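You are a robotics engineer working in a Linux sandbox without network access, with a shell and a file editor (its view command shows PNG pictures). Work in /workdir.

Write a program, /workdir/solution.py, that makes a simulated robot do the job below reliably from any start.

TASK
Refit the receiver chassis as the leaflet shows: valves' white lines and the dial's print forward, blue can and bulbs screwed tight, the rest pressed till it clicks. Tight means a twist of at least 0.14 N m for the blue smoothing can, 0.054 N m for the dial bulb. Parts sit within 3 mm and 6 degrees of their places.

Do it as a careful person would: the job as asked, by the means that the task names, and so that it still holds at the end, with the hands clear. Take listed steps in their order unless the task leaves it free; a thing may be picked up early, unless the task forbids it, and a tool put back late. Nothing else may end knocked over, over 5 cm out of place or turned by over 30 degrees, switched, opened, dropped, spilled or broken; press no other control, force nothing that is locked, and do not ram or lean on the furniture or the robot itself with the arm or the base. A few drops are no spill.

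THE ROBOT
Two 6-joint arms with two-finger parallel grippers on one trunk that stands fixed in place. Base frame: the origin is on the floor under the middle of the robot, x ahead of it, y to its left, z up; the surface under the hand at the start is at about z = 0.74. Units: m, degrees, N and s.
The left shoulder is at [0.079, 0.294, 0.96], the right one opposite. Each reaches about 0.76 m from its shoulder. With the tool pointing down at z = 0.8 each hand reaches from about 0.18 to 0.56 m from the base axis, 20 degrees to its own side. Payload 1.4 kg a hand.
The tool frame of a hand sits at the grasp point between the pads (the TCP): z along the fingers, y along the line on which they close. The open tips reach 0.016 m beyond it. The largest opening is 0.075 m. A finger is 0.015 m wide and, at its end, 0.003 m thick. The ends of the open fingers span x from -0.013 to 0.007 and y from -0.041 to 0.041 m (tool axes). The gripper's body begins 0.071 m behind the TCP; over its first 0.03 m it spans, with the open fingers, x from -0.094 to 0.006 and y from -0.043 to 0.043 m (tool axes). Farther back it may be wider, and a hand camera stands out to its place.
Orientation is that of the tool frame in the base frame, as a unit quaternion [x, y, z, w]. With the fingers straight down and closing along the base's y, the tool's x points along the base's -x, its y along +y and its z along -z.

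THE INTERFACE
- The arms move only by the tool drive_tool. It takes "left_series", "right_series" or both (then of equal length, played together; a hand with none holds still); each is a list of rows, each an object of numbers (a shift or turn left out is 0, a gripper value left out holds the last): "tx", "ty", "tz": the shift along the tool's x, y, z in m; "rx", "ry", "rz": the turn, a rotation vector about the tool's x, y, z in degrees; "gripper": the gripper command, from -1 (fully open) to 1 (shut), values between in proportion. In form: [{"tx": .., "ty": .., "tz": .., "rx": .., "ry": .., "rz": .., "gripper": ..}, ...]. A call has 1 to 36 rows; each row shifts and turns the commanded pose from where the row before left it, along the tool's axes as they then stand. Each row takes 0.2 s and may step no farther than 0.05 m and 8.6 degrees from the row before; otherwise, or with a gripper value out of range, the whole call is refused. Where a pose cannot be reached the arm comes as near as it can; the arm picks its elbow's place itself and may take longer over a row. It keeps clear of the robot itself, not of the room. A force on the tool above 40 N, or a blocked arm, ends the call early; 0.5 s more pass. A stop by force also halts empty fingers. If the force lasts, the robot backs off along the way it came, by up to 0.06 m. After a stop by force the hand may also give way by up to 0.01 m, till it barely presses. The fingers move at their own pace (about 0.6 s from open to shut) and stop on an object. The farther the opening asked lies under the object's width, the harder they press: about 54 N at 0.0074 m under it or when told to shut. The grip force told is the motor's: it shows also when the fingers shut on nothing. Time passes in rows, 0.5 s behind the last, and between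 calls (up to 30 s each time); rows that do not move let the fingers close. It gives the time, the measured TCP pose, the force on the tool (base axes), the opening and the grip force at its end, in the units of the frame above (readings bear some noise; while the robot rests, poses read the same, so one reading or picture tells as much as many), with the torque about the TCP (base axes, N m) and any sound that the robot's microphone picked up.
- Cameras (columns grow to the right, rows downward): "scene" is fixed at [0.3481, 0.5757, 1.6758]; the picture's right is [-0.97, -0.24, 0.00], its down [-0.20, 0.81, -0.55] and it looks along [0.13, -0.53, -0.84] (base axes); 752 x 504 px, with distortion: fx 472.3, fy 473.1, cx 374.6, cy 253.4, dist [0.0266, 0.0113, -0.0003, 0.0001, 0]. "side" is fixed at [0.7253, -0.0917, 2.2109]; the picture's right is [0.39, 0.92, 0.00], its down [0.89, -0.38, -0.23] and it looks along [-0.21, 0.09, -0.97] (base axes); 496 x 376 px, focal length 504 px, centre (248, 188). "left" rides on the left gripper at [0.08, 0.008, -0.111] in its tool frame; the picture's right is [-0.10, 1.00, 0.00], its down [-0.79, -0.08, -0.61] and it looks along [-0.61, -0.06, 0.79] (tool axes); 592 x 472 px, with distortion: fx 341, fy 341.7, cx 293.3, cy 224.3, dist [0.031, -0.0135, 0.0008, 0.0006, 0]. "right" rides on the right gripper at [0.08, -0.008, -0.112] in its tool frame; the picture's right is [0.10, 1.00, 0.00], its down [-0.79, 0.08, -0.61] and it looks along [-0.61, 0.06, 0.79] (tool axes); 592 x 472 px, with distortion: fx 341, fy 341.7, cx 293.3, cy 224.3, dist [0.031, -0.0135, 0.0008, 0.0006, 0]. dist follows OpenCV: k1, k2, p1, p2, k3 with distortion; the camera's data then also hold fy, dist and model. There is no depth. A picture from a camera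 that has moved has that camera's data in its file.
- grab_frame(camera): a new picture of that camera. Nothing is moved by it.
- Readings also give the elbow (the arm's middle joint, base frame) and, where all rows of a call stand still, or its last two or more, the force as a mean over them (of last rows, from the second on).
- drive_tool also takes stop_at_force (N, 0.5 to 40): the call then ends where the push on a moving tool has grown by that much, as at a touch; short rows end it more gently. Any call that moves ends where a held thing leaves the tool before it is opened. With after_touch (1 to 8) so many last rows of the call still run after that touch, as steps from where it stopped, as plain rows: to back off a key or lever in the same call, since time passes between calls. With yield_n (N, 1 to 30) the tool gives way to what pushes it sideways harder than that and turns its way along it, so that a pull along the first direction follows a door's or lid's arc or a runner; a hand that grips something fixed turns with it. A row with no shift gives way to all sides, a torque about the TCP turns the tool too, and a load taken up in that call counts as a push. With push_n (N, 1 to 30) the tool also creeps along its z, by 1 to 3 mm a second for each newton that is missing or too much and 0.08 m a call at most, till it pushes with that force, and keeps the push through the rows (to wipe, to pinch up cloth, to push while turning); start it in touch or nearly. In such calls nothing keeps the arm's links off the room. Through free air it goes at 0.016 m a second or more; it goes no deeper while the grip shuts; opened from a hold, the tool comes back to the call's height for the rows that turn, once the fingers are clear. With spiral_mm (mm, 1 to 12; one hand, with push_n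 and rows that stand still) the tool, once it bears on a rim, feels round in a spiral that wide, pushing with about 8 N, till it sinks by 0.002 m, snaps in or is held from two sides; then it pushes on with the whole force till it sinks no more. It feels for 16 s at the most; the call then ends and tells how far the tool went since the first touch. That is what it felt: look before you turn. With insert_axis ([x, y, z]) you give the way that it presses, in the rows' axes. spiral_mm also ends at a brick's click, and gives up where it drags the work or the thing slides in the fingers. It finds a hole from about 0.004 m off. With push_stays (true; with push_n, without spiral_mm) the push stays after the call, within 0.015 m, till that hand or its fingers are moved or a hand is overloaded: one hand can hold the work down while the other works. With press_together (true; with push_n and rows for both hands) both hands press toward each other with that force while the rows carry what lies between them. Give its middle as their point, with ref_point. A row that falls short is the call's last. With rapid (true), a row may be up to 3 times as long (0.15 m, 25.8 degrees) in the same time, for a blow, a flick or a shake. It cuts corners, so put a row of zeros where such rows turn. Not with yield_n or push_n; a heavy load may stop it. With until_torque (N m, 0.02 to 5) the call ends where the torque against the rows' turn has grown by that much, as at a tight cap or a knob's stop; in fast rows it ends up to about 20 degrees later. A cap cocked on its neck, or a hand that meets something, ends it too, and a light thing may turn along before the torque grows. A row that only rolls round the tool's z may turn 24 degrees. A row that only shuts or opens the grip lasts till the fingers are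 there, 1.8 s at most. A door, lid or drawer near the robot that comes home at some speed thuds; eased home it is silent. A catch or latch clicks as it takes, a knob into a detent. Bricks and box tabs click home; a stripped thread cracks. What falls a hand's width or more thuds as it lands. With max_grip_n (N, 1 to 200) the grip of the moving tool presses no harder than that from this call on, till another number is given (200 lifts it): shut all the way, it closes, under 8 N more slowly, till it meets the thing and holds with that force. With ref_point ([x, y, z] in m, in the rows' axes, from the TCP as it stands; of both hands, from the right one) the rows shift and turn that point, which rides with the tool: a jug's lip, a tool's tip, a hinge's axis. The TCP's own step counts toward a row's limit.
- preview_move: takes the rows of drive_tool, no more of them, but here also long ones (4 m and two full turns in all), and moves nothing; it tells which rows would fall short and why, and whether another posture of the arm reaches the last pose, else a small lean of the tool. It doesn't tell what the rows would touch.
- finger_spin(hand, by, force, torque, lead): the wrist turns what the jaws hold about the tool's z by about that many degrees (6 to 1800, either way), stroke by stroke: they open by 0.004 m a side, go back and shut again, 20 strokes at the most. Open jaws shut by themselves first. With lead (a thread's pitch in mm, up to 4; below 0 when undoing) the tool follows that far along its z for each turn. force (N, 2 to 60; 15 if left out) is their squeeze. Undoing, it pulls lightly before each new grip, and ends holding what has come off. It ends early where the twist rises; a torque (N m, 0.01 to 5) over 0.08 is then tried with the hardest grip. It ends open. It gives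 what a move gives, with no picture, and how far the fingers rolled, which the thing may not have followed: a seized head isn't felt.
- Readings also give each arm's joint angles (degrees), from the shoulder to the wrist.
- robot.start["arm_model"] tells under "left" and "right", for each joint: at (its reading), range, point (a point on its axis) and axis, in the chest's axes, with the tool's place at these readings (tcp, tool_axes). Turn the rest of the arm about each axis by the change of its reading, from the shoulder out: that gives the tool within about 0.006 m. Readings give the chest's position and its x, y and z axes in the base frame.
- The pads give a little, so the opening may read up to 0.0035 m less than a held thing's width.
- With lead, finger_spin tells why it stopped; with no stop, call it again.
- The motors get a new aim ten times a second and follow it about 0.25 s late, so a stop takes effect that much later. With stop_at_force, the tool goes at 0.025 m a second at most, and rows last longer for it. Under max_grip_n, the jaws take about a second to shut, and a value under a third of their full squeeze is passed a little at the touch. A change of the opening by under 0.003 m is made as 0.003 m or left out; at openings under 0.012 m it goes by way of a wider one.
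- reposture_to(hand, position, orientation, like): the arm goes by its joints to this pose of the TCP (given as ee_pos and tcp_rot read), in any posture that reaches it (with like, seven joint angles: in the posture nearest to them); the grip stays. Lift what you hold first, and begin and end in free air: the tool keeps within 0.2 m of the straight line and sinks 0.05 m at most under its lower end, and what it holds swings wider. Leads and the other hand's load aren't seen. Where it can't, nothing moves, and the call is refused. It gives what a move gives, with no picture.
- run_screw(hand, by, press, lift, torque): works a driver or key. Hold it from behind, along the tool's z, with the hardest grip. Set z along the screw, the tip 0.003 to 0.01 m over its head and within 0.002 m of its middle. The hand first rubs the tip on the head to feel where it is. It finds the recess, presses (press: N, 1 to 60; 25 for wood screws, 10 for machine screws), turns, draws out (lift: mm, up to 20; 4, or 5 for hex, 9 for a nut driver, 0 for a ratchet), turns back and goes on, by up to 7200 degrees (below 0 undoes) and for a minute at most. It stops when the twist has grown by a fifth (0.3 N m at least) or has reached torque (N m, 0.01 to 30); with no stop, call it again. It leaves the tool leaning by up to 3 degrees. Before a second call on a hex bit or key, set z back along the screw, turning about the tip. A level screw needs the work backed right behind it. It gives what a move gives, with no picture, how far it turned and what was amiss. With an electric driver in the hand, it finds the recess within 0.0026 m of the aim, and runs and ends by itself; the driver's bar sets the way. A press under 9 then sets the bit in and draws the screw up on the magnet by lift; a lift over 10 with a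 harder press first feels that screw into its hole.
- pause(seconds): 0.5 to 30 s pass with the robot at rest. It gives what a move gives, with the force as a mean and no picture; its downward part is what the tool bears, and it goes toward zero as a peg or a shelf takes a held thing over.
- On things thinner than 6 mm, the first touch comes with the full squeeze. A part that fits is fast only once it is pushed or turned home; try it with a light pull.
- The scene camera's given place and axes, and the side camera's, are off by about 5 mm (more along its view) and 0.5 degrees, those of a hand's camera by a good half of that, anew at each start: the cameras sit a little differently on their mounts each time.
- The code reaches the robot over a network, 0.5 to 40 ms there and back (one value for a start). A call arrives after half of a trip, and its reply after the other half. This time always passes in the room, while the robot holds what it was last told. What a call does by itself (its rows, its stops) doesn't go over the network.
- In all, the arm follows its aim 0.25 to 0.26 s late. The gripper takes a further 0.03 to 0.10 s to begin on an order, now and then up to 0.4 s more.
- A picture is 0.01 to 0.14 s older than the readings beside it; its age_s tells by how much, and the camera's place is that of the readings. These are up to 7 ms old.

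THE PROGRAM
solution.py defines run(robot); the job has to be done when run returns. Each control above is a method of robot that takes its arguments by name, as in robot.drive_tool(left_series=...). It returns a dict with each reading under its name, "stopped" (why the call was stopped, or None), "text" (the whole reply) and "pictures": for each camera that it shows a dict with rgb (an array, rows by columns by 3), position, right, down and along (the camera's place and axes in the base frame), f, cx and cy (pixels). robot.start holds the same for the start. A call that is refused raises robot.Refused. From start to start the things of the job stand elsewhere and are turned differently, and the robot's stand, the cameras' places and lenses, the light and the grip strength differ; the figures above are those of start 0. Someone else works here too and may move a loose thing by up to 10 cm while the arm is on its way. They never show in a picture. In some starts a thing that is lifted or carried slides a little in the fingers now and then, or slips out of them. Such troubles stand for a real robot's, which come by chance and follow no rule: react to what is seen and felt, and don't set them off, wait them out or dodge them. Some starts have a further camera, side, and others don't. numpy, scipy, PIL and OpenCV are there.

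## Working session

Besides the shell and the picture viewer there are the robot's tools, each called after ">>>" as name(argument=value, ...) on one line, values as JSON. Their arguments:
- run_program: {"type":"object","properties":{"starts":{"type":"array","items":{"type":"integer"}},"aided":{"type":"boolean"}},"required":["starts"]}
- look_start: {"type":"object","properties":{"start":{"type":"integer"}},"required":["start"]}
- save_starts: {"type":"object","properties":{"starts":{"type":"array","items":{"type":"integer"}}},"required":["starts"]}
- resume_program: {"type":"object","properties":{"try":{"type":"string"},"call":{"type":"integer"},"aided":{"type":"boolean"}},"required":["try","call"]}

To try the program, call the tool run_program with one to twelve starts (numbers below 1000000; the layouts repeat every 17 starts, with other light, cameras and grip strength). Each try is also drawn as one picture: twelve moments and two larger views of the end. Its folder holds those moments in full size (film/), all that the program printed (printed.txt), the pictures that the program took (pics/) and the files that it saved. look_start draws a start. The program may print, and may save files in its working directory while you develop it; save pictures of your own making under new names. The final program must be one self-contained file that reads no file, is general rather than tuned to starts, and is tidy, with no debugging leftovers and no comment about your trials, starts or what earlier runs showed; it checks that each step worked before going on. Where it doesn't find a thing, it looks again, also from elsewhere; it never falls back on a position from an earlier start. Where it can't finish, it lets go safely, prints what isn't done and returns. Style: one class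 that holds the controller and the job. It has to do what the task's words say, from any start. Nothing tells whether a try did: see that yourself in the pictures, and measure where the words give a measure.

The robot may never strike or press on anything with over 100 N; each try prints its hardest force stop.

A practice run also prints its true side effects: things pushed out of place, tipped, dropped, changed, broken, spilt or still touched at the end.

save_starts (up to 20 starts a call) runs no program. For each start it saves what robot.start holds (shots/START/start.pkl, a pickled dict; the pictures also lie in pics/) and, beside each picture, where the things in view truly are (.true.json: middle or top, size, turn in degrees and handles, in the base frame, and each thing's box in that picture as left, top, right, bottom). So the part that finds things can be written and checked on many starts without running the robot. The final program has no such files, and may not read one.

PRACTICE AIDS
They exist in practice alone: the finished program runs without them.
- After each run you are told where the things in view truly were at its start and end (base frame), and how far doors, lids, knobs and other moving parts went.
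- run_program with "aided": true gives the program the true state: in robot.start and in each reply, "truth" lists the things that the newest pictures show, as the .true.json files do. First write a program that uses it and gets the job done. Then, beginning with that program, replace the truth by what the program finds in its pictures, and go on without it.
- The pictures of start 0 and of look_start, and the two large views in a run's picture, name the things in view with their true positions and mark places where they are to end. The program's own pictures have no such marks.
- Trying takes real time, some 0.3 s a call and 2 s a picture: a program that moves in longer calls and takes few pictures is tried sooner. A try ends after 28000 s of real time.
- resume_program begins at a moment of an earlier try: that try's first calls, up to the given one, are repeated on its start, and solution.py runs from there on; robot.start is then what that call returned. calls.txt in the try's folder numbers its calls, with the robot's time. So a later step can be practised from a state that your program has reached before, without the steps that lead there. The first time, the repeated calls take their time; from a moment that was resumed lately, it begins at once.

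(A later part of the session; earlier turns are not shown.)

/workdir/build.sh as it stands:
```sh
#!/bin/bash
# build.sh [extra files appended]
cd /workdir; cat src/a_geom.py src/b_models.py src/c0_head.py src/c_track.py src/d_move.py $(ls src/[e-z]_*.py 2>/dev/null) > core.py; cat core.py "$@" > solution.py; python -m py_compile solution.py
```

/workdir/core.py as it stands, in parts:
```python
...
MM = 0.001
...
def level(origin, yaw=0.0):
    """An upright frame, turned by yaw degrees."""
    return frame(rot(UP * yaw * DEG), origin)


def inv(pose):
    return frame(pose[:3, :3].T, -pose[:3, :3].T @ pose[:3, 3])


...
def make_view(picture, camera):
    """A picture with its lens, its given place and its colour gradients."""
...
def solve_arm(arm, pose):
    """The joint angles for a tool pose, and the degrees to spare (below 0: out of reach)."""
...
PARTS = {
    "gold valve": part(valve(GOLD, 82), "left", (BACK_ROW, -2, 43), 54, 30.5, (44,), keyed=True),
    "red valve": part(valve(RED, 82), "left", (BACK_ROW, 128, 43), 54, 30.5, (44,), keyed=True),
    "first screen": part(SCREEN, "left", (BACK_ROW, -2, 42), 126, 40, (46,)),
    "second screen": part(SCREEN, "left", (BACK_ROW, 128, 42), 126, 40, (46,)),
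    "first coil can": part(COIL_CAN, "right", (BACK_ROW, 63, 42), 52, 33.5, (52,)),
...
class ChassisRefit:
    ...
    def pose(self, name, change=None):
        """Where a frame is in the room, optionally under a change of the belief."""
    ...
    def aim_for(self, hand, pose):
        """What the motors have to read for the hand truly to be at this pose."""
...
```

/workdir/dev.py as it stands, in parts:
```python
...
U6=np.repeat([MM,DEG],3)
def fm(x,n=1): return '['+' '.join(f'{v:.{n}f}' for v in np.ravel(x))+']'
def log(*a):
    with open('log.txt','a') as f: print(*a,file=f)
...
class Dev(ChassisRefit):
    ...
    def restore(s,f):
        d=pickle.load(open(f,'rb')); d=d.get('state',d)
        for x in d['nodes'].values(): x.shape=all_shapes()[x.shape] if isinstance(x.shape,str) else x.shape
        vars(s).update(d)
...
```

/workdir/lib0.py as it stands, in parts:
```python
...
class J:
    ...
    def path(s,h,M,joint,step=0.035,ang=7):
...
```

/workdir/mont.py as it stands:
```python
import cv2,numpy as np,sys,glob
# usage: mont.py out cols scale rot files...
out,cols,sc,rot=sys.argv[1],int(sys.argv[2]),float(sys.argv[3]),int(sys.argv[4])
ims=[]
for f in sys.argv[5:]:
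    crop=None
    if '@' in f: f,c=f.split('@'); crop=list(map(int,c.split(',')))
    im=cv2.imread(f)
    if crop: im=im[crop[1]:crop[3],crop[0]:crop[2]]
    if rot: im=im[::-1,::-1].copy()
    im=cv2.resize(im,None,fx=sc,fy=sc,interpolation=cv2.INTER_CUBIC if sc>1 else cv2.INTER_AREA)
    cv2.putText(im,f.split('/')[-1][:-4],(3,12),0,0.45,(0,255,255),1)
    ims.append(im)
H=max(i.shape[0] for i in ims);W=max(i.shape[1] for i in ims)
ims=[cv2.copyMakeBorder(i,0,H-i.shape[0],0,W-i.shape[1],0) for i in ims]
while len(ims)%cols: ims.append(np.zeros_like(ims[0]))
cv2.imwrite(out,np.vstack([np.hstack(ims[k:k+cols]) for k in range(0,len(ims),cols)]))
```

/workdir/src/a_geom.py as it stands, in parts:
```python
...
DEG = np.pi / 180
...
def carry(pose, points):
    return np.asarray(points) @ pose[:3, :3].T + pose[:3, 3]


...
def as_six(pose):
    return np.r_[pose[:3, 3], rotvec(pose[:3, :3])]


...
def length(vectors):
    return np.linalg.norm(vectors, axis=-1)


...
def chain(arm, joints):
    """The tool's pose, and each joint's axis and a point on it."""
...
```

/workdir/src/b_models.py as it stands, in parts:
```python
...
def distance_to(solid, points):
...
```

```bash
cd /workdir && cat dev.py x1.py x2.py
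```

```text
# development harness: logging, overlays, checkpoints.  exec'd after the sources.
import os,pickle,time,traceback,re
np.set_printoptions(precision=2,suppress=True,linewidth=200)
U6=np.repeat([MM,DEG],3)
def fm(x,n=1): return '['+' '.join(f'{v:.{n}f}' for v in np.ravel(x))+']'
def log(*a):
    with open('log.txt','a') as f: print(*a,file=f)
def diff(A,B): return fm(np.r_[(A[:3,3]-B[:3,3])*1000,rotvec(A[:3,:3]@B[:3,:3].T)/DEG])
STD=('stopped','text','time','pictures','truth','chest position','chest axes','taken')
class Spy:
    def __init__(s,r): s.r=r; s.start=r.start; s.Refused=r.Refused; s.n=0; s.truth=r.start.get('truth'); s.pic=None
    def __getattr__(s,k):
        def f(**kw):
            try: r=getattr(s.r,k)(**kw)
            except s.Refused as e: log('REFUSED',k,e); raise
            s.n+=1
            if k=='grab_frame': s.truth=r.get('truth'); s.pic=r['pictures'][kw['camera']]
            return r
        return f
def overlay(t,v,names=None,sc=1.5):
    im=cv2.resize((255*(np.clip(v.image[:,:,::-1],0,255)/255)**.75).astype(np.uint8),None,fx=sc,fy=sc,interpolation=cv2.INTER_CUBIC)
    ed=t.edges_of(v,names or [n for n,x in t.nodes.items() if len(x.shape)],spacing=4)
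    if ed:
        off,sure=match_edges(v,ed,ed.pixels,3)
        for p,o,s in zip(ed.pixels,off,sure):
            cv2.circle(im,tuple(np.round(((p+.5)*sc-.5)*16).astype(int)),12,(0,255,0) if s>0 and abs(o)<1 else (255,0,255),-1,cv2.LINE_AA,4)
    return im[::-1,::-1].copy() if v.camera.startswith(HANDS) else im
class Dev(ChassisRefit):
    def __init__(s,robot):
        os.makedirs('my',exist_ok=True); s.lastview=None
        super().__init__(Spy(robot))
    def state(s):
        d={k:v for k,v in vars(s).items() if k not in('robot','lastview')}
        d['nodes']={n:Data(**{**vars(x),'shape':shape_key(x.shape)}) for n,x in s.nodes.items()}
        return d
    def restore(s,f):
        d=pickle.load(open(f,'rb')); d=d.get('state',d)
        for x in d['nodes'].values(): x.shape=all_shapes()[x.shape] if isinstance(x.shape,str) else x.shape
        vars(s).update(d)
    def mark(s,tag):
        s.flush(); pickle.dump(s.state(),open(f'my/ck{s.robot.n}.pkl','wb')); log(f'=== {tag} (call {s.robot.n})')
    def resume(s,run,n):
        s.restore(f'/workdir/runs/{run}/my/ck{n}.pkl'); s.robot.n=n
    def flush(s):
        if s.lastview is not None:
            n,v=s.lastview; s.lastview=None
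            if OVERLAYS: cv2.imwrite(f'my/o{n:03d}.jpg',overlay(s,v),[1,88])
    def drive(s,h,aims,gap=None,**o):
        s.flush(); r=super().drive(h,aims,gap,**o); a=s.arms[h]
        if not len(aims): return r
        ex={k:v for k,v in r.items() if k not in STD and not k.startswith(('left_','right_')) and 'allow a turn' not in k}
        log(f"{s.robot.n} {r['time']:.0f}s",h[0],len(aims),fm(a.read[:3,3]*1000),'err',diff(a.read,aims[-1]),'F',fm(r[h+'_contact_force'],0),fm(r[h+'_ft_torque'],2),'gap',round(a.gap*1000,1),r[h+'_gripper_force'],r['stopped'] or '',ex or '')
        return r
    def picture(s,c):
        s.flush(); v=super().picture(c); s.lastview=(s.robot.n,v)
        p=dict(s.robot.pic); p['rgb']=cv2.imencode('.png',p['rgb'])[1]
        pickle.dump(dict(state=s.state(),pic=p,cam=c,truth=s.robot.truth),open(f'my/p{s.robot.n:03d}.pkl','wb'))
        return v
    def fit(s,v,names,*a,**k):
        f=super().fit(v,names,*a,**k)
        if 'finger' not in names[0] or not f or f.score<.5: log(f'   fit p{s.robot.n}',names[0] if len(names)<3 else 'many',f and f'{f.score:.2f} n={f.count:.0f}',' '.join(f'{n}:{e:.2f}' for n,e in f.each.items() if e<.35) if f and len(names)>2 else '')
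        return f
    def true(s,name):
        k=name.replace('first ','').replace('second ','').replace('blue can','blue'); X=s.pose(name)
        ts=[t for t in s.robot.truth or [] if k in t['name']]
        if not ts: return log('   true',name,'unseen')
        t=min(ts,key=lambda t:length(t['centre'][:2]-X[:2,3])); h=SIZE[k]
        log('   true',name,fm(np.array(t['centre'])*1000,0),'foot/top',t['foot_top_z'],'yaw',t['yaw']+90,'tilt',t['tilt'],'| believed',fm(carry(X,(0,0,h*MM/2))*1000),f'yaw {yaw_of(X):.1f} tilt {tilt_of(X):.1f}',{k:v for k,v in t.items() if k not in('name','centre','size','yaw','tilt','foot_top_z','box')} or '')
    def from_truth(s,i):
        import json,glob
        T={}
        for f in glob.glob(f'/workdir/shots/{i%17}/pics/*.true.json'):
            for t in json.load(open(f))['things']: T[(t['name'],tuple(t['centre']))]=t
        X=lambda t:level(t['centre'][:2]+[t['foot_top_z'][0]],t['yaw']+90); W={}
        get=lambda k:sorted([t for t in T.values() if k in t['name']],key=lambda t:-t['centre'][1])
        for n in PARTS: W[n]=X(get(n.replace('first ','').replace('second ','').replace('blue can','blue'))[-1 if 'second' in n else 0])
        S=(1,1,0,0,0,.5)
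        s.add('chassis',None,X(get('chassis')[0])@level((.011,0,0)),CHASSIS,S)
        s.add('valve tray',None,level(np.r_[(W['red valve'][:2,3]+W['grey valve'][:2,3])/2,.74],yaw_of(W['tuning drum'])),TRAY,S)
        s.add('can tray',None,level(np.r_[(W['blue can'][:2,3]+W['voltage plug'][:2,3])/2,.74],yaw_of(W['blue can'])),TRAY,S)
        s.add('dial stand',None,shifted(W['dial glass'],-.006*UP),STAND,S)
        for n,p in PARTS.items():
            par=None if 'screen' in n else 'dial stand' if 'dial' in n else 'valve tray' if p.hand=='left' else 'can tray'
            s.add(n,par,inv(s.pose(par))@W[n],p.shape,(.6,.6,0,0,0,0))
SIZE={'gold valve':82,'red valve':82,'screen':62,'coil can':66,'black valve':86,'glass valve':92,'grey valve':74,'blue':70,'tuning drum':24,'voltage plug':25,'bulb':31,'dial glass':56}
OVERLAYS=True
def all_shapes():
    d={k:v for k,v in globals().items() if k.isupper() and isinstance(v,list) and v and isinstance(v[0],Data)}
    d.update({n:p.shape for n,p in PARTS.items()}); d.update({f'f{k}':v for k,v in FINGERS.items()}); return d
def shape_key(sh):
    for k,v in all_shapes().items():
        if v is sh: return k
    return sh
def grip_frame(p,lean,yaw,g=None): return frame(leaning(yaw,lean),(0,0,(g or p.grips[0])*MM))@frame(None,(.004,0,-p.pad*MM))
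def xpick(s,n,lean,yaw,force=200,g=None):
    p=PARTS[n]; h=p.hand; G=grip_frame(p,lean,yaw,g); gap=(p.width+18)*MM
    s.travel(h,shifted(s.pose(n)@G,UP*.045),gap); s.look(h)
    s.move(h,s.pose(n)@G,settle=True); s.look(h); log('grasp err',diff(s.pose(h+' hand'),s.pose(n)@G))
    s.set_gap(h,0,force)
    s.add(n,h+' hand',inv(s.pose(h+' hand'))@s.pose(n),p.shape,(1,1,1,1.5,1.5,0)); s.arms[h].holds=n
    s.look(h); s.true(n)
    s.move(h,shifted(s.pose(h+' hand'),UP*.03),step=.006); s.look(h); s.true(n)
def xhover(s,n,yaw=0,up=6):
    p=PARTS[n]; h=p.hand
    goal=lambda:s.pose('chassis')@level(np.r_[p.seat[:2],p.rim+up]*MM,yaw)
    s.travel(h,shifted(goal(),UP*.006)@inv(s.nodes[n].local))
    for i in range(4):
        s.loosen(n,(.5,.5,.5,.5,.5,0)); s.look(h); log('hover err',diff(s.pose(n),goal())); s.true(n)
        if i and length((s.pose(n)-goal())[:2,3])<.0007: break
        s.move(h,goal()@inv(s.nodes[n].local),settle=True)
def seat_err(s,n): log('SEAT',n,fm(as_six(inv(s.pose('chassis')@level(np.array(PARTS[n].seat)*MM))@s.pose(n))/U6),'in hand',fm(as_six(s.nodes[n].local)/U6))
def xlook(s,n):
    s.loosen(n,(1,1,1.5,1.5,1.5,0)); s.loosen(PARTS[n].hand+' hand',(1,1,1,.5,.5,.5)); s.look(PARTS[n].hand); seat_err(s,n); s.true(n)
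def xcal(s,h):
    k=1 if h=='left' else -1
    for x,y,z,yaw,lean in((.45,.2,.96,-15,10),(.48,.08,.92,-10,25)):
        s.travel(h,frame(leaning(k*yaw,lean),(x,k*y,z)),.075); s.look(h)
def run(robot):
    s=Dev(robot); s.from_truth(2); s.park('right'); h='left'; xcal(s,h)
    n='gold valve'; xpick(s,n,35,10); xhover(s,n); s.mark('hover')
    a=s.arms[h]
    for i in range(14):
        s.drive(h,straight(a.aim,shifted(a.aim,-UP*.004),.003))
        if i%2: xlook(s,n)
        if s.reply['stopped'] or 'click' in s.reply['text']: break
    log(s.reply['text']); xlook(s,n)
```

```bash
cd /workdir && cat >> src/b_models.py <<'EOF'


def clearance(obstacles, points, enough=0.05):
    """The least distance from the points to the obstacles (shape, inverse pose)."""
    for shape, back in obstacles:
        local = carry(back, points)
        for solid in shape:
            near = local[length(local - solid.centre) < solid.reach + max(enough, 0)]
            if len(near):
                enough = min(enough, distance_to(solid, near).min())
    return enough
EOF
./build.sh dev.py x1.py x2.py
```

```text
(no output)
```

>>> run_program(starts=[2], aided=true)

```text
start 2: the program ran to its end; ended at 45 s after 44 calls; force stops 0; side effects: rc pentode is still touched; picture: runs/007_start2/film.png
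truly, at the start (base frame, m): receiver chassis middle [0.528, -0.003, 0.784], turned -87.0 degrees; black dial glass middle [0.461, -0.401, 0.774], turned -154.0 degrees; red valve middle [0.543, 0.222, 0.787], turned -64.0 degrees; gold valve middle [0.479, 0.221, 0.787], turned -124.0 degrees; grey valve middle [0.541, 0.288, 0.783], turned -79.0 degrees; glass valve middle [0.605, 0.289, 0.792], turned -104.0 degrees; black valve middle [0.607, 0.223, 0.789], turned -49.0 degrees; cream tuning drum middle [0.477, 0.287, 0.758], turned -89.0 degrees; copper coil can middle [0.562, -0.226, 0.779], turned -91.0 degrees; silver valve screen middle [0.453, 0.362, 0.771], turned -93.0 degrees; copper coil can middle [0.561, -0.292, 0.779], turned -91.0 degrees; silver valve screen middle [0.703, 0.371, 0.771], turned -78.0 degrees; blue smoothing can middle [0.497, -0.291, 0.781], turned -91.0 degrees; green voltage plug middle [0.498, -0.225, 0.758], turned -91.0 degrees; dial bulb middle [0.434, -0.223, 0.761], turned -91.0 degrees; dial bulb middle [0.433, -0.289, 0.761], turned -91.0 degrees
truly, at the end (base frame, m): receiver chassis middle [0.528, -0.003, 0.784], turned -87.0 degrees; black dial glass middle [0.461, -0.401, 0.774], turned -154.0 degrees; red valve middle [0.542, 0.222, 0.787], turned -64.0 degrees; gold valve middle [0.593, -0.001, 0.829], turned -88.0 degrees; grey valve middle [0.541, 0.288, 0.783], turned -79.0 degrees; glass valve middle [0.605, 0.289, 0.792], turned -104.0 degrees; black valve middle [0.606, 0.223, 0.789], turned -49.0 degrees; cream tuning drum middle [0.477, 0.287, 0.758], turned -89.0 degrees; copper coil can middle [0.562, -0.226, 0.779], turned -91.0 degrees; silver valve screen middle [0.453, 0.362, 0.771], turned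 -93.0 degrees; copper coil can middle [0.561, -0.292, 0.779], turned -91.0 degrees; silver valve screen middle [0.703, 0.371, 0.771], turned -78.0 degrees; blue smoothing can middle [0.497, -0.291, 0.781], turned -91.0 degrees; green voltage plug middle [0.498, -0.225, 0.758], turned -91.0 degrees; dial bulb middle [0.434, -0.223, 0.761], turned -91.0 degrees; dial bulb middle [0.433, -0.289, 0.761], turned -91.0 degrees
```

```bash
cd /workdir && cat runs/007_start2/log.txt; ls runs/007_start2/my
```

```text
1 2s r 8 [264.3 -310.1 983.4] err [0.6 0.1 -0.7 0.1 0.1 -0.2] F [3 1 2] [-0.02 0.05 -0.02] gap 74.9 0.1  
2 5s l 11 [451.8 198.0 965.9] err [-1.6 -1.1 -0.2 -0.1 0.2 -0.0] F [-6 2 -2] [-0.01 -0.03 -0.05] gap 74.9 0.0  
   fit p3 many 0.73 n=1360 
4 8s l 4 [481.1 80.7 920.5] err [-0.7 1.8 2.5 -0.2 0.1 -0.5] F [-2 3 0] [0.00 0.08 -0.03] gap 74.9 0.2  
   fit p5 many 0.75 n=1234 
6 11s l 11 [477.5 222.8 835.6] err [0.0 0.5 1.6 -0.0 -0.1 0.2] F [1 -1 2] [0.01 0.04 0.04] gap 49.0 0.2  
   fit p7 many 0.69 n=1264 
8 14s l 11 [476.0 223.1 787.0] err [-1.0 0.4 -1.3 0.1 0.0 -0.1] F [0 0 -0] [0.03 -0.01 0.01] gap 49.0 0.0  
   fit p9 many 0.64 n=1114 
grasp err [-2.1 1.6 -3.0 -0.0 0.1 -0.1]
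10 16s l 1 [476.1 222.5 787.1] err [-0.9 -0.2 -1.2 0.1 0.0 -0.3] F [0 0 -1] [-0.02 -0.01 -0.03] gap 29.4 54.9  
   fit p11 many 0.64 n=1077 
   fit p11 gold valve 0.66 n=60 
   true gold valve [479 222 787] foot/top [0.746, 0.828] yaw -34.0 tilt 0 | believed [480.5 220.8 787.3] yaw -33.8 tilt 1.2 
12 18s l 5 [472.2 223.8 811.5] err [-3.2 0.7 -5.0 0.3 0.7 0.0] F [0 -0 -2] [-0.01 -0.03 0.01] gap 29.4 55.3  
   fit p13 many 0.68 n=1184 
   fit p13 gold valve 0.75 n=81 
   true gold valve [475 222 811] foot/top [0.77, 0.852] yaw -34.0 tilt 1 | believed [476.5 221.5 811.4] yaw -33.8 tilt 0.9 
14 22s l 17 [584.6 -4.6 863.4] err [-2.7 1.1 14.7 -2.0 -3.1 -0.1] F [2 -1 0] [0.08 0.05 0.00] gap 29.4 54.7  {'left hand out of reach, approached as far as the arm can': 'row 16 (row 16: the arm is stretched; short by 0.005 m and 1.0 degrees)'}
   fit p15 many 0.73 n=538 
   fit p15 gold valve 0.76 n=80 
hover err [0.6 -5.2 25.7 -2.4 -3.9 -0.4]
   true gold valve [592 -6 866] foot/top [0.823, 0.908] yaw 2.0 tilt 5 | believed [594.4 -5.6 866.5] yaw 2.5 tilt 4.6 
16 24s l 10 [583.7 -3.5 858.7] err [-2.2 -1.4 20.8 -1.9 -3.2 -0.4] F [-4 1 -0] [-0.02 -0.04 0.01] gap 29.4 55.7  {'left hand out of reach, approached as far as the arm can': 'row 1 (row 1: the arm is stretched; short by 0.005 m and 1.0 degrees)'}
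   fit p17 many 0.14 n=542 chassis:0.14 valve tray:0.00
   fit p17 gold valve 0.73 n=79 
hover err [-1.4 -3.5 20.8 -2.0 -3.2 -0.4]
   true gold valve [588 -3 855] foot/top [0.813, 0.897] yaw 2.0 tilt 3 | believed [593.0 -4.1 861.7] yaw 2.4 tilt 3.7 
18 25s l 9 [583.3 -3.2 858.3] err [-2.7 -1.0 20.5 -2.0 -3.0 -0.3] F [3 -2 -1] [0.06 0.07 0.04] gap 29.4 55.3  {'left hand out of reach, approached as far as the arm can': 'row 1 (row 1: the arm is stretched; short by 0.008 m and 1.0 degrees)'}
   fit p19 many 0.15 n=551 chassis:0.15 valve tray:0.00
   fit p19 gold valve 0.70 n=79 
hover err [-1.4 -3.2 19.5 -2.0 -3.0 -0.3]
   true gold valve [588 -3 853] foot/top [0.811, 0.895] yaw 2.0 tilt 3 | believed [593.1 -3.9 860.4] yaw 2.6 tilt 3.6 
20 26s l 9 [582.0 -2.7 854.2] err [-4.0 -0.5 16.4 -1.6 -2.4 -0.4] F [3 -1 -2] [0.04 0.05 -0.02] gap 29.4 54.9  {'left hand out of reach, approached as far as the arm can': 'row 1 (row 1: the arm is stretched; short by 0.005 m and 1.0 degrees)'}
   fit p21 many 0.14 n=577 chassis:0.14 valve tray:0.00
   fit p21 gold valve 0.59 n=79 
hover err [-3.0 -2.5 15.5 -1.7 -2.5 -0.4]
   true gold valve [587 -1 849] foot/top [0.807, 0.891] yaw 2.0 tilt 2 | believed [591.9 -3.4 856.5] yaw 2.5 tilt 3.0 
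22 27s l 9 [580.1 -0.5 846.5] err [-5.9 1.8 8.6 -1.2 -1.8 -0.4] F [4 -1 -2] [0.06 0.06 -0.02] gap 29.4 54.6  {'left hand out of reach, approached as far as the arm can': 'row 1 (row 1: the arm is stretched; short by 0.008 m and 1.0 degrees)'}
=== hover (call 22)
23 28s l 2 [581.2 -1.3 845.3] err [1.1 -0.8 2.8 -0.2 -0.2 -0.1] F [3 -2 -2] [0.02 0.02 -0.01] gap 29.4 55.1  
24 29s l 2 [581.5 -1.3 842.3] err [1.4 -0.8 3.8 -0.2 -0.2 0.0] F [4 -3 0] [0.00 0.04 0.01] gap 29.4 55.7  
   fit p25 many 0.29 n=685 chassis:0.29 valve tray:0.00
   fit p25 gold valve 0.71 n=59 
SEAT gold valve [-4.0 -0.3 20.7 -1.5 -2.0 -0.3] in hand [17.0 -0.2 39.4 12.3 -144.2 -4.0]
   true gold valve [585 0 837] foot/top [0.796, 0.879] yaw 2.0 tilt 2 | believed [591.3 -1.6 844.6] yaw 2.5 tilt 2.5 
26 31s l 2 [583.0 -2.1 841.0] err [2.9 -1.6 6.5 -0.4 -0.7 0.1] F [6 -4 -0] [0.03 0.06 0.01] gap 29.4 54.8  
27 32s l 2 [583.9 -3.3 840.2] err [3.8 -2.8 9.7 -0.7 -1.0 -0.1] F [1 -1 1] [0.01 0.02 0.02] gap 29.4 55.3  
   fit p28 many 0.72 n=688 
   fit p28 gold valve 0.67 n=60 
SEAT gold valve [-4.5 0.0 12.0 -1.3 -2.4 -0.3] in hand [16.9 -0.1 39.5 12.3 -144.3 -3.9]
   true gold valve [588 -1 835] foot/top [0.794, 0.877] yaw 2.0 tilt 3 | believed [590.4 -1.5 835.9] yaw 2.5 tilt 2.7 
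29 33s l 2 [584.6 -5.1 839.6] err [4.5 -4.6 13.1 -0.9 -1.6 -0.2] F [-2 3 2] [-0.01 0.07 -0.02] gap 29.4 54.9  
30 34s l 2 [586.8 -4.6 838.2] err [6.7 -4.1 15.7 -1.1 -2.0 0.0] F [1 -1 1] [-0.04 0.05 0.00] gap 29.4 54.9  
   fit p31 many 0.71 n=662 
   fit p31 gold valve 0.68 n=61 
SEAT gold valve [-0.7 -1.7 10.8 -1.8 -3.5 -0.3] in hand [16.8 -0.1 39.5 12.3 -144.4 -4.0]
   true gold valve [591 -3 834] foot/top [0.792, 0.877] yaw 2.0 tilt 4 | believed [593.6 -2.7 834.7] yaw 2.6 tilt 3.9 
32 36s l 2 [587.2 -4.3 835.6] err [7.1 -3.8 17.1 -0.9 -2.3 0.1] F [-7 6 1] [-0.02 -0.05 -0.02] gap 29.4 54.9  
33 36s l 2 [588.0 -4.0 835.8] err [7.9 -3.5 21.3 -1.1 -2.4 0.1] F [0 -1 4] [0.00 0.05 0.00] gap 29.4 55.3  
   fit p34 many 0.70 n=667 
   fit p34 gold valve 0.71 n=58 
SEAT gold valve [1.1 0.0 8.3 -1.7 -3.7 -0.1] in hand [16.9 -0.1 39.5 12.3 -144.4 -4.0]
   true gold valve [593 -1 832] foot/top [0.789, 0.874] yaw 2.0 tilt 4 | believed [595.0 -1.0 832.2] yaw 2.8 tilt 4.1 
35 38s l 2 [588.2 -4.0 835.7] err [8.1 -3.5 25.2 -1.1 -2.4 0.1] F [4 -4 4] [0.00 0.15 -0.01] gap 29.4 55.2  
36 39s l 2 [587.7 -3.7 834.4] err [7.6 -3.2 27.9 -1.1 -2.4 0.1] F [0 -2 5] [-0.02 0.08 0.01] gap 29.4 55.1  
   fit p37 many 0.70 n=668 
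   fit p37 gold valve 0.71 n=58 
SEAT gold valve [1.2 0.0 7.5 -1.7 -3.8 -0.1] in hand [16.8 -0.1 39.5 12.3 -144.5 -3.9]
   true gold valve [593 -1 831] foot/top [0.789, 0.873] yaw 2.0 tilt 4 | believed [595.1 -1.0 831.4] yaw 2.8 tilt 4.2 
38 41s l 2 [587.6 -3.9 834.0] err [7.5 -3.4 31.5 -0.9 -2.4 0.2] F [-1 1 6] [-0.09 0.08 -0.03] gap 29.4 55.0  
39 42s l 2 [587.8 -3.5 833.7] err [7.7 -3.0 35.2 -0.8 -2.7 0.2] F [-1 -0 8] [-0.04 0.07 0.05] gap 29.4 55.3  
   fit p40 many 0.70 n=671 
   fit p40 gold valve 0.71 n=58 
SEAT gold valve [1.2 -0.0 7.0 -1.6 -4.3 -0.1] in hand [16.8 -0.1 39.5 12.3 -144.5 -4.0]
   true gold valve [593 -1 830] foot/top [0.788, 0.873] yaw 2.0 tilt 4 | believed [594.8 -1.1 830.9] yaw 2.8 tilt 4.6 
41 43s l 2 [588.0 -3.5 831.5] err [7.9 -3.0 37.0 -0.7 -2.6 0.3] F [-9 6 6] [-0.06 0.04 0.04] gap 29.4 54.8  
42 44s l 2 [588.2 -3.3 831.6] err [8.1 -2.8 41.1 -0.8 -2.7 0.1] F [-4 1 9] [-0.01 0.13 0.03] gap 29.4 55.0  
   fit p43 many 0.69 n=665 
   fit p43 gold valve 0.71 n=58 
SEAT gold valve [1.3 -0.0 5.4 -1.5 -4.4 -0.2] in hand [16.7 -0.1 39.6 12.3 -144.7 -4.0]
   true gold valve [593 -1 829] foot/top [0.786, 0.871] yaw 2.0 tilt 4 | believed [594.7 -1.2 829.2] yaw 2.7 tilt 4.7 
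time: 44.0
left_ee_pos: [0.5882, -0.0033, 0.8316]
left_tcp_rot: [-0.086, 0.938, 0.033, 0.335]
left_contact_force: [-3.5, 1.1, 9.1]
left_ft_torque: [-0.01, 0.13, 0.03]
left_finger_gap: 0.0294
left_gripper_force: 55.0
left_joint angles: [34.7, 70.1, 0.0, 33.2, 47.0, 116.9, 37.9]
left_elbow: [0.2801, 0.147, 1.0499]
right_ee_pos: [0.2638, -0.3102, 0.983]
right_tcp_rot: [0.002, 0.99, 0.0, 0.138]
right_contact_force: [0.4, 0.9, 0.2]
right_ft_torque: [0.05, 0.02, 0.02]
right_finger_gap: 0.0749
right_gripper_force: 0.1
right_joint angles: [-2.9, -20.2, 0.0, 119.8, 64.5, 89.3, -2.5]
right_elbow: [-0.0111, -0.296, 1.208]
left joints allow a turn about the tool's z of: [10.0, -80.0]
chest position: [-0.0001, -0.0002, 0.96]
chest axes: [[1.0, 0.0, 0.0003], [0.0, 1.0, 0.0], [-0.0003, 0.0, 1.0]]
   fit p44 many 0.69 n=667 
   fit p44 gold valve 0.71 n=59 
SEAT gold valve [1.3 -0.0 5.4 -1.5 -4.5 -0.2] in hand [16.7 -0.2 39.6 12.3 -144.7 -4.0]
   true gold valve [593 -1 829] foot/top [0.786, 0.871] yaw 2.0 tilt 4 | believed [594.7 -1.2 829.3] yaw 2.7 tilt 4.7 
ck22.pkl
o003.jpg
o005.jpg
o007.jpg
o009.jpg
o011.jpg
o013.jpg
o015.jpg
o017.jpg
o019.jpg
o021.jpg
o025.jpg
o028.jpg
o031.jpg
o034.jpg
o037.jpg
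o040.jpg
o043.jpg
p003.pkl
p005.pkl
p007.pkl
p009.pkl
p011.pkl
p013.pkl
p015.pkl
p017.pkl
p019.pkl
p021.pkl
p025.pkl
p028.pkl
p031.pkl
p034.pkl
p037.pkl
p040.pkl
p043.pkl
p044.pkl
```

```bash
cd /workdir && cat runs/007_start2/calls.txt | head -30; cat > t5.py <<'EOF'
exec(open('core.py').read()); exec(open('dev.py').read()); exec(open('x1.py').read())
import sys
def load(run,n):
    d=pickle.load(open(f'runs/{run}/my/p{n:03d}.pkl','rb'))
    s=Dev.__new__(Dev); s.restore(f'runs/{run}/my/p{n:03d}.pkl'); s.robot=Data(n=n,truth=d['truth']); s.lastview=None
    p=dict(d['pic']); p['rgb']=cv2.imdecode(p['rgb'],1); v=make_view(p,d['cam']); v.pic=p
    return s,v
if __name__=='__main__':
  for n in (13,15,17,19,21,25,28):
    s,v=load('007_start2',n); a=s.arms['left']
    goal=s.pose('chassis')@level(np.r_[PARTS['gold valve'].seat[:2],60]*MM,0)@inv(s.nodes['gold valve'].local)
    print(n,fm(a.read[:3,3]*1000),fm(a.joints),fm(solve_arm(a,a.read)[0]),'goal',fm(solve_arm(a,s.aim_for('left',goal))[0]),v.pic.get('age_s'))
EOF
python t5.py
```

```text
1 2.3 s drive_tool
2 5.1 s drive_tool
3 5.1 s grab_frame
4 7.5 s drive_tool
5 7.5 s grab_frame
6 10.9 s drive_tool
7 10.9 s grab_frame
8 14.2 s drive_tool
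9 14.2 s grab_frame
10 15.7 s drive_tool
11 15.7 s grab_frame
12 17.7 s drive_tool
13 17.7 s grab_frame
14 22.3 s drive_tool
15 22.3 s grab_frame
16 23.7 s drive_tool
17 23.7 s grab_frame
18 25.0 s drive_tool
19 25.0 s grab_frame
20 26.1 s drive_tool
21 26.1 s grab_frame
22 27.2 s drive_tool
23 28.2 s drive_tool
24 29.1 s drive_tool
25 29.1 s grab_frame
26 30.6 s drive_tool
27 31.5 s drive_tool
28 31.6 s grab_frame
29 33.1 s drive_tool
30 34.0 s drive_tool
13 [471.5 224.5 810.9] [9.1 25.0 118.8 3.4 82.4 -15.5] [8.9 25.0 119.2 3.1 82.3 -15.5] goal [34.9 78.1 13.8 61.8 116.8 38.2] 0.034
15 [584.3 -5.2 863.1] [34.8 72.8 20.0 57.9 116.2 38.2] [34.8 71.6 22.6 56.4 116.2 38.3] goal [34.7 78.0 13.8 62.7 116.1 38.4] 0.031
17 [582.9 -3.8 858.3] [34.7 73.9 18.6 58.9 116.1 38.1] [34.8 72.2 22.2 57.0 116.1 38.2] goal [34.4 78.4 13.8 63.1 116.0 38.4] 0.033
19 [582.9 -3.5 857.1] [34.7 74.5 17.5 59.6 116.1 38.3] [34.7 73.1 20.7 57.9 116.1 38.4] goal [34.5 78.4 13.8 63.1 116.1 38.4] 0.029
21 [581.6 -3.0 853.2] [34.7 74.8 17.6 59.7 116.1 38.2] [34.8 73.7 20.2 58.3 116.1 38.4] goal [34.5 78.4 13.8 63.1 116.1 38.4] 0.038
25 [581.2 -1.6 841.6] [34.6 72.9 24.1 55.7 116.1 38.2] [34.7 72.4 25.3 54.9 116.1 38.3] goal [34.5 78.4 13.8 63.1 116.1 38.4] 0.036
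28 [583.5 -3.7 839.2] [34.7 72.1 26.5 53.1 116.1 38.2] [34.7 71.6 27.8 52.4 116.1 38.3] goal [34.5 78.4 13.8 63.0 116.1 38.4] 0.022
```

```bash
cd /workdir && python mont.py m1 3 0.7 0 runs/007_start2/my/o0{07,11,15,17,28,44}.jpg && ls v | tail -3
```

```text
[ WARN:0@0.038] global loadsave.cpp:275 findDecoder imread_('runs/007_start2/my/o044.jpg'): can't open/read file: check file path/integrity
Traceback (most recent call last):
  File "/workdir/mont.py", line 11, in <module>
    im=cv2.resize(im,None,fx=sc,fy=sc,interpolation=cv2.INTER_CUBIC if sc>1 else cv2.INTER_AREA)
cv2.error: OpenCV(4.12.0) /io/opencv/modules/imgproc/src/resize.cpp:4208: error: (-215:Assertion failed) !ssize.empty() in function 'resize'
```

```bash
cd /workdir && cat > t6.py <<'EOF'
from t5 import *
for n in (13,15,17,19,21,25,28,31,43):
    s,v=load('007_start2',n); a=s.arms['left']
    t=[t for t in s.robot.truth if 'gold' in t['name']][0]
    print(n,fm(a.read[:3,3]*1000),'prior',fm(carry(s.pose('gold valve'),(0,0,.041))*1000),t['centre'],t['foot_top_z'],fm(a.errors[:10]/DEG,2),fm(as_six(s.nodes['left hand'].local)/U6))
print(t)
EOF
python t6.py; python mont.py m1 3 0.7 0 runs/007_start2/my/o0{07,11,15,17,28,43}.jpg
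```

```text
13 [471.5 224.5 810.9] prior [476.6 222.0 811.7] [0.475, 0.222, 0.811] [0.77, 0.852] [-0.38 -0.28 -0.03 -0.50 -1.40 2.44 0.03 0.06 0.32 1.14] [0.4 0.2 0.2 -0.0 0.0 -0.0]
15 [584.3 -5.2 863.1] prior [593.4 -1.8 862.2] [0.592, -0.006, 0.866] [0.823, 0.908] [-0.38 -0.28 0.02 -0.53 -1.41 2.43 0.03 0.06 0.33 1.11] [0.0 -0.0 0.0 0.0 0.0 0.0]
17 [582.9 -3.8 858.3] prior [593.1 -4.1 861.7] [0.588, -0.003, 0.855] [0.813, 0.897] [-0.19 -0.12 0.59 -0.77 -1.12 2.81 -0.03 0.07 0.15 1.24] [-0.1 -1.2 -0.2 0.1 -0.2 0.1]
19 [582.9 -3.5 857.1] prior [593.1 -3.9 860.4] [0.588, -0.003, 0.853] [0.811, 0.895] [-0.19 -0.13 0.59 -0.77 -1.13 2.79 -0.03 0.07 0.15 1.24] [-0.1 -1.2 -0.1 0.1 -0.2 0.1]
21 [581.6 -3.0 853.2] prior [591.8 -3.4 856.5] [0.587, -0.001, 0.849] [0.807, 0.891] [-0.19 -0.13 0.59 -0.77 -1.14 2.78 -0.03 0.07 0.15 1.24] [-0.1 -1.1 -0.1 0.1 -0.2 0.1]
25 [581.2 -1.6 841.6] prior [591.3 -1.6 844.7] [0.585, 0.0, 0.837] [0.796, 0.879] [-0.19 -0.13 0.60 -0.76 -1.14 2.78 -0.03 0.07 0.15 1.25] [-0.1 -0.9 -0.1 0.1 -0.1 0.0]
28 [583.5 -3.7 839.2] prior [593.5 -3.5 842.3] [0.588, -0.001, 0.835] [0.794, 0.877] [-0.19 -0.13 0.60 -0.76 -1.14 2.77 -0.03 0.07 0.15 1.25] [-0.1 -0.8 -0.1 0.1 -0.1 0.0]
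31 [586.6 -4.9 837.3] prior [593.8 -2.8 834.7] [0.591, -0.003, 0.834] [0.792, 0.877] [-0.18 -0.12 0.54 -0.80 -1.11 2.78 -0.03 0.07 0.13 1.21] [4.7 1.7 2.7 -0.4 0.2 0.4]
43 [587.7 -3.7 830.6] prior [595.0 -1.0 829.1] [0.593, -0.001, 0.829] [0.786, 0.871] [-0.18 -0.12 0.55 -0.80 -1.12 2.76 -0.03 0.07 0.14 1.21] [3.8 2.0 2.0 -0.4 0.1 0.4]
{'name': 'gold valve', 'centre': [0.593, -0.001, 0.829], 'size': [0.031, 0.031, 0.082], 'yaw': -88.0, 'tilt': 4, 'foot_top_z': [0.786, 0.871]}Traceback (most recent call last):
  File "/workdir/mont.py", line 17, in <module>
    cv2.imwrite(out,np.vstack([np.hstack(ims[k:k+cols]) for k in range(0,len(ims),cols)]))
    ~~~~~~~~~~~^^^^^^^^^^^^^^^^^^^^^^^^^^^^^^^^^^^^^^^^^^^^^^^^^^^^^^^^^^^^^^^^^^^^^^^^^^^
cv2.error: OpenCV(4.12.0) /io/opencv/modules/imgcodecs/src/loadsave.cpp:1051: error: (-2:Unspecified error) could not find a writer for the specified extension in function 'imwrite_'
```

View /workdir/v/m1.png

```text
The path /workdir/v/m1.png does not exist. Please provide a valid path.
```

```bash
cd /workdir && cat > t6.py <<'EOF'
from t5 import *
s,v=load('007_start2',43); a=s.arms['left']
D=[];T=[]
for l in open('runs/007_start2/log.txt'):
    m=re.match(r'(\d+) \d+s l \d+ \[(.*?)\] err \[(.*?)\] F \[(.*?)\] \[(.*?)\]',l)
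    if not m or int(m[1])<23: continue
    n=int(m[1])
    if not os.path.exists(f'runs/007_start2/my/p{n+1:03d}.pkl'): continue
    s,v=load('007_start2',n+1); a=s.arms['left']; r=s.reply
    tool,ax,pt=chain(a,a.joints); J=np.hstack([np.cross(ax,tool[:3,3]-pt),ax])
    tau=J@np.r_[r['left_contact_force'],r['left_ft_torque']]
    dq=(solve_arm(a,a.aim)[0]-solve_arm(a,a.read)[0])
    print(n,fm(dq,2),fm(tau,2),fm(-tau/dq/DEG,0))
EOF
python t6.py; python mont.py v/m1.png 3 0.7 0 runs/007_start2/my/o0{07,11,15,17,28,43}.jpg
```

```text
24 [-0.04 -0.37 1.35 -0.63 -0.05 -0.12] [0.37 -0.56 -0.89 -1.00 -0.16 0.15] [536 -86 38 -91 -185 76]
27 [-0.09 -0.06 1.70 -0.39 -0.10 -0.13] [0.24 -0.76 -0.65 -0.43 -0.04 0.07] [159 -735 22 -64 -21 31]
30 [-0.07 0.51 1.58 0.21 -0.27 -0.02] [0.10 -0.68 -0.51 -0.27 -0.05 0.05] [89 77 18 72 -10 117]
33 [-0.03 0.96 1.81 -0.25 -0.50 0.01] [0.29 -2.07 -1.23 -0.35 0.05 0.02] [522 123 39 -80 5 -211]
36 [-0.04 1.20 2.86 -1.52 -0.52 0.02] [0.78 -3.16 -1.92 -0.59 -0.04 0.08] [1195 152 38 -22 -4 -231]
39 [-0.09 2.12 2.48 -1.81 -0.86 0.05] [0.24 -4.38 -2.46 -0.54 0.23 0.06] [145 119 57 -17 15 -62]
42 [-0.08 2.30 3.50 -3.05 -0.88 0.16] [0.45 -4.78 -2.21 0.09 0.26 -0.06] [306 119 36 2 17 24]
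```

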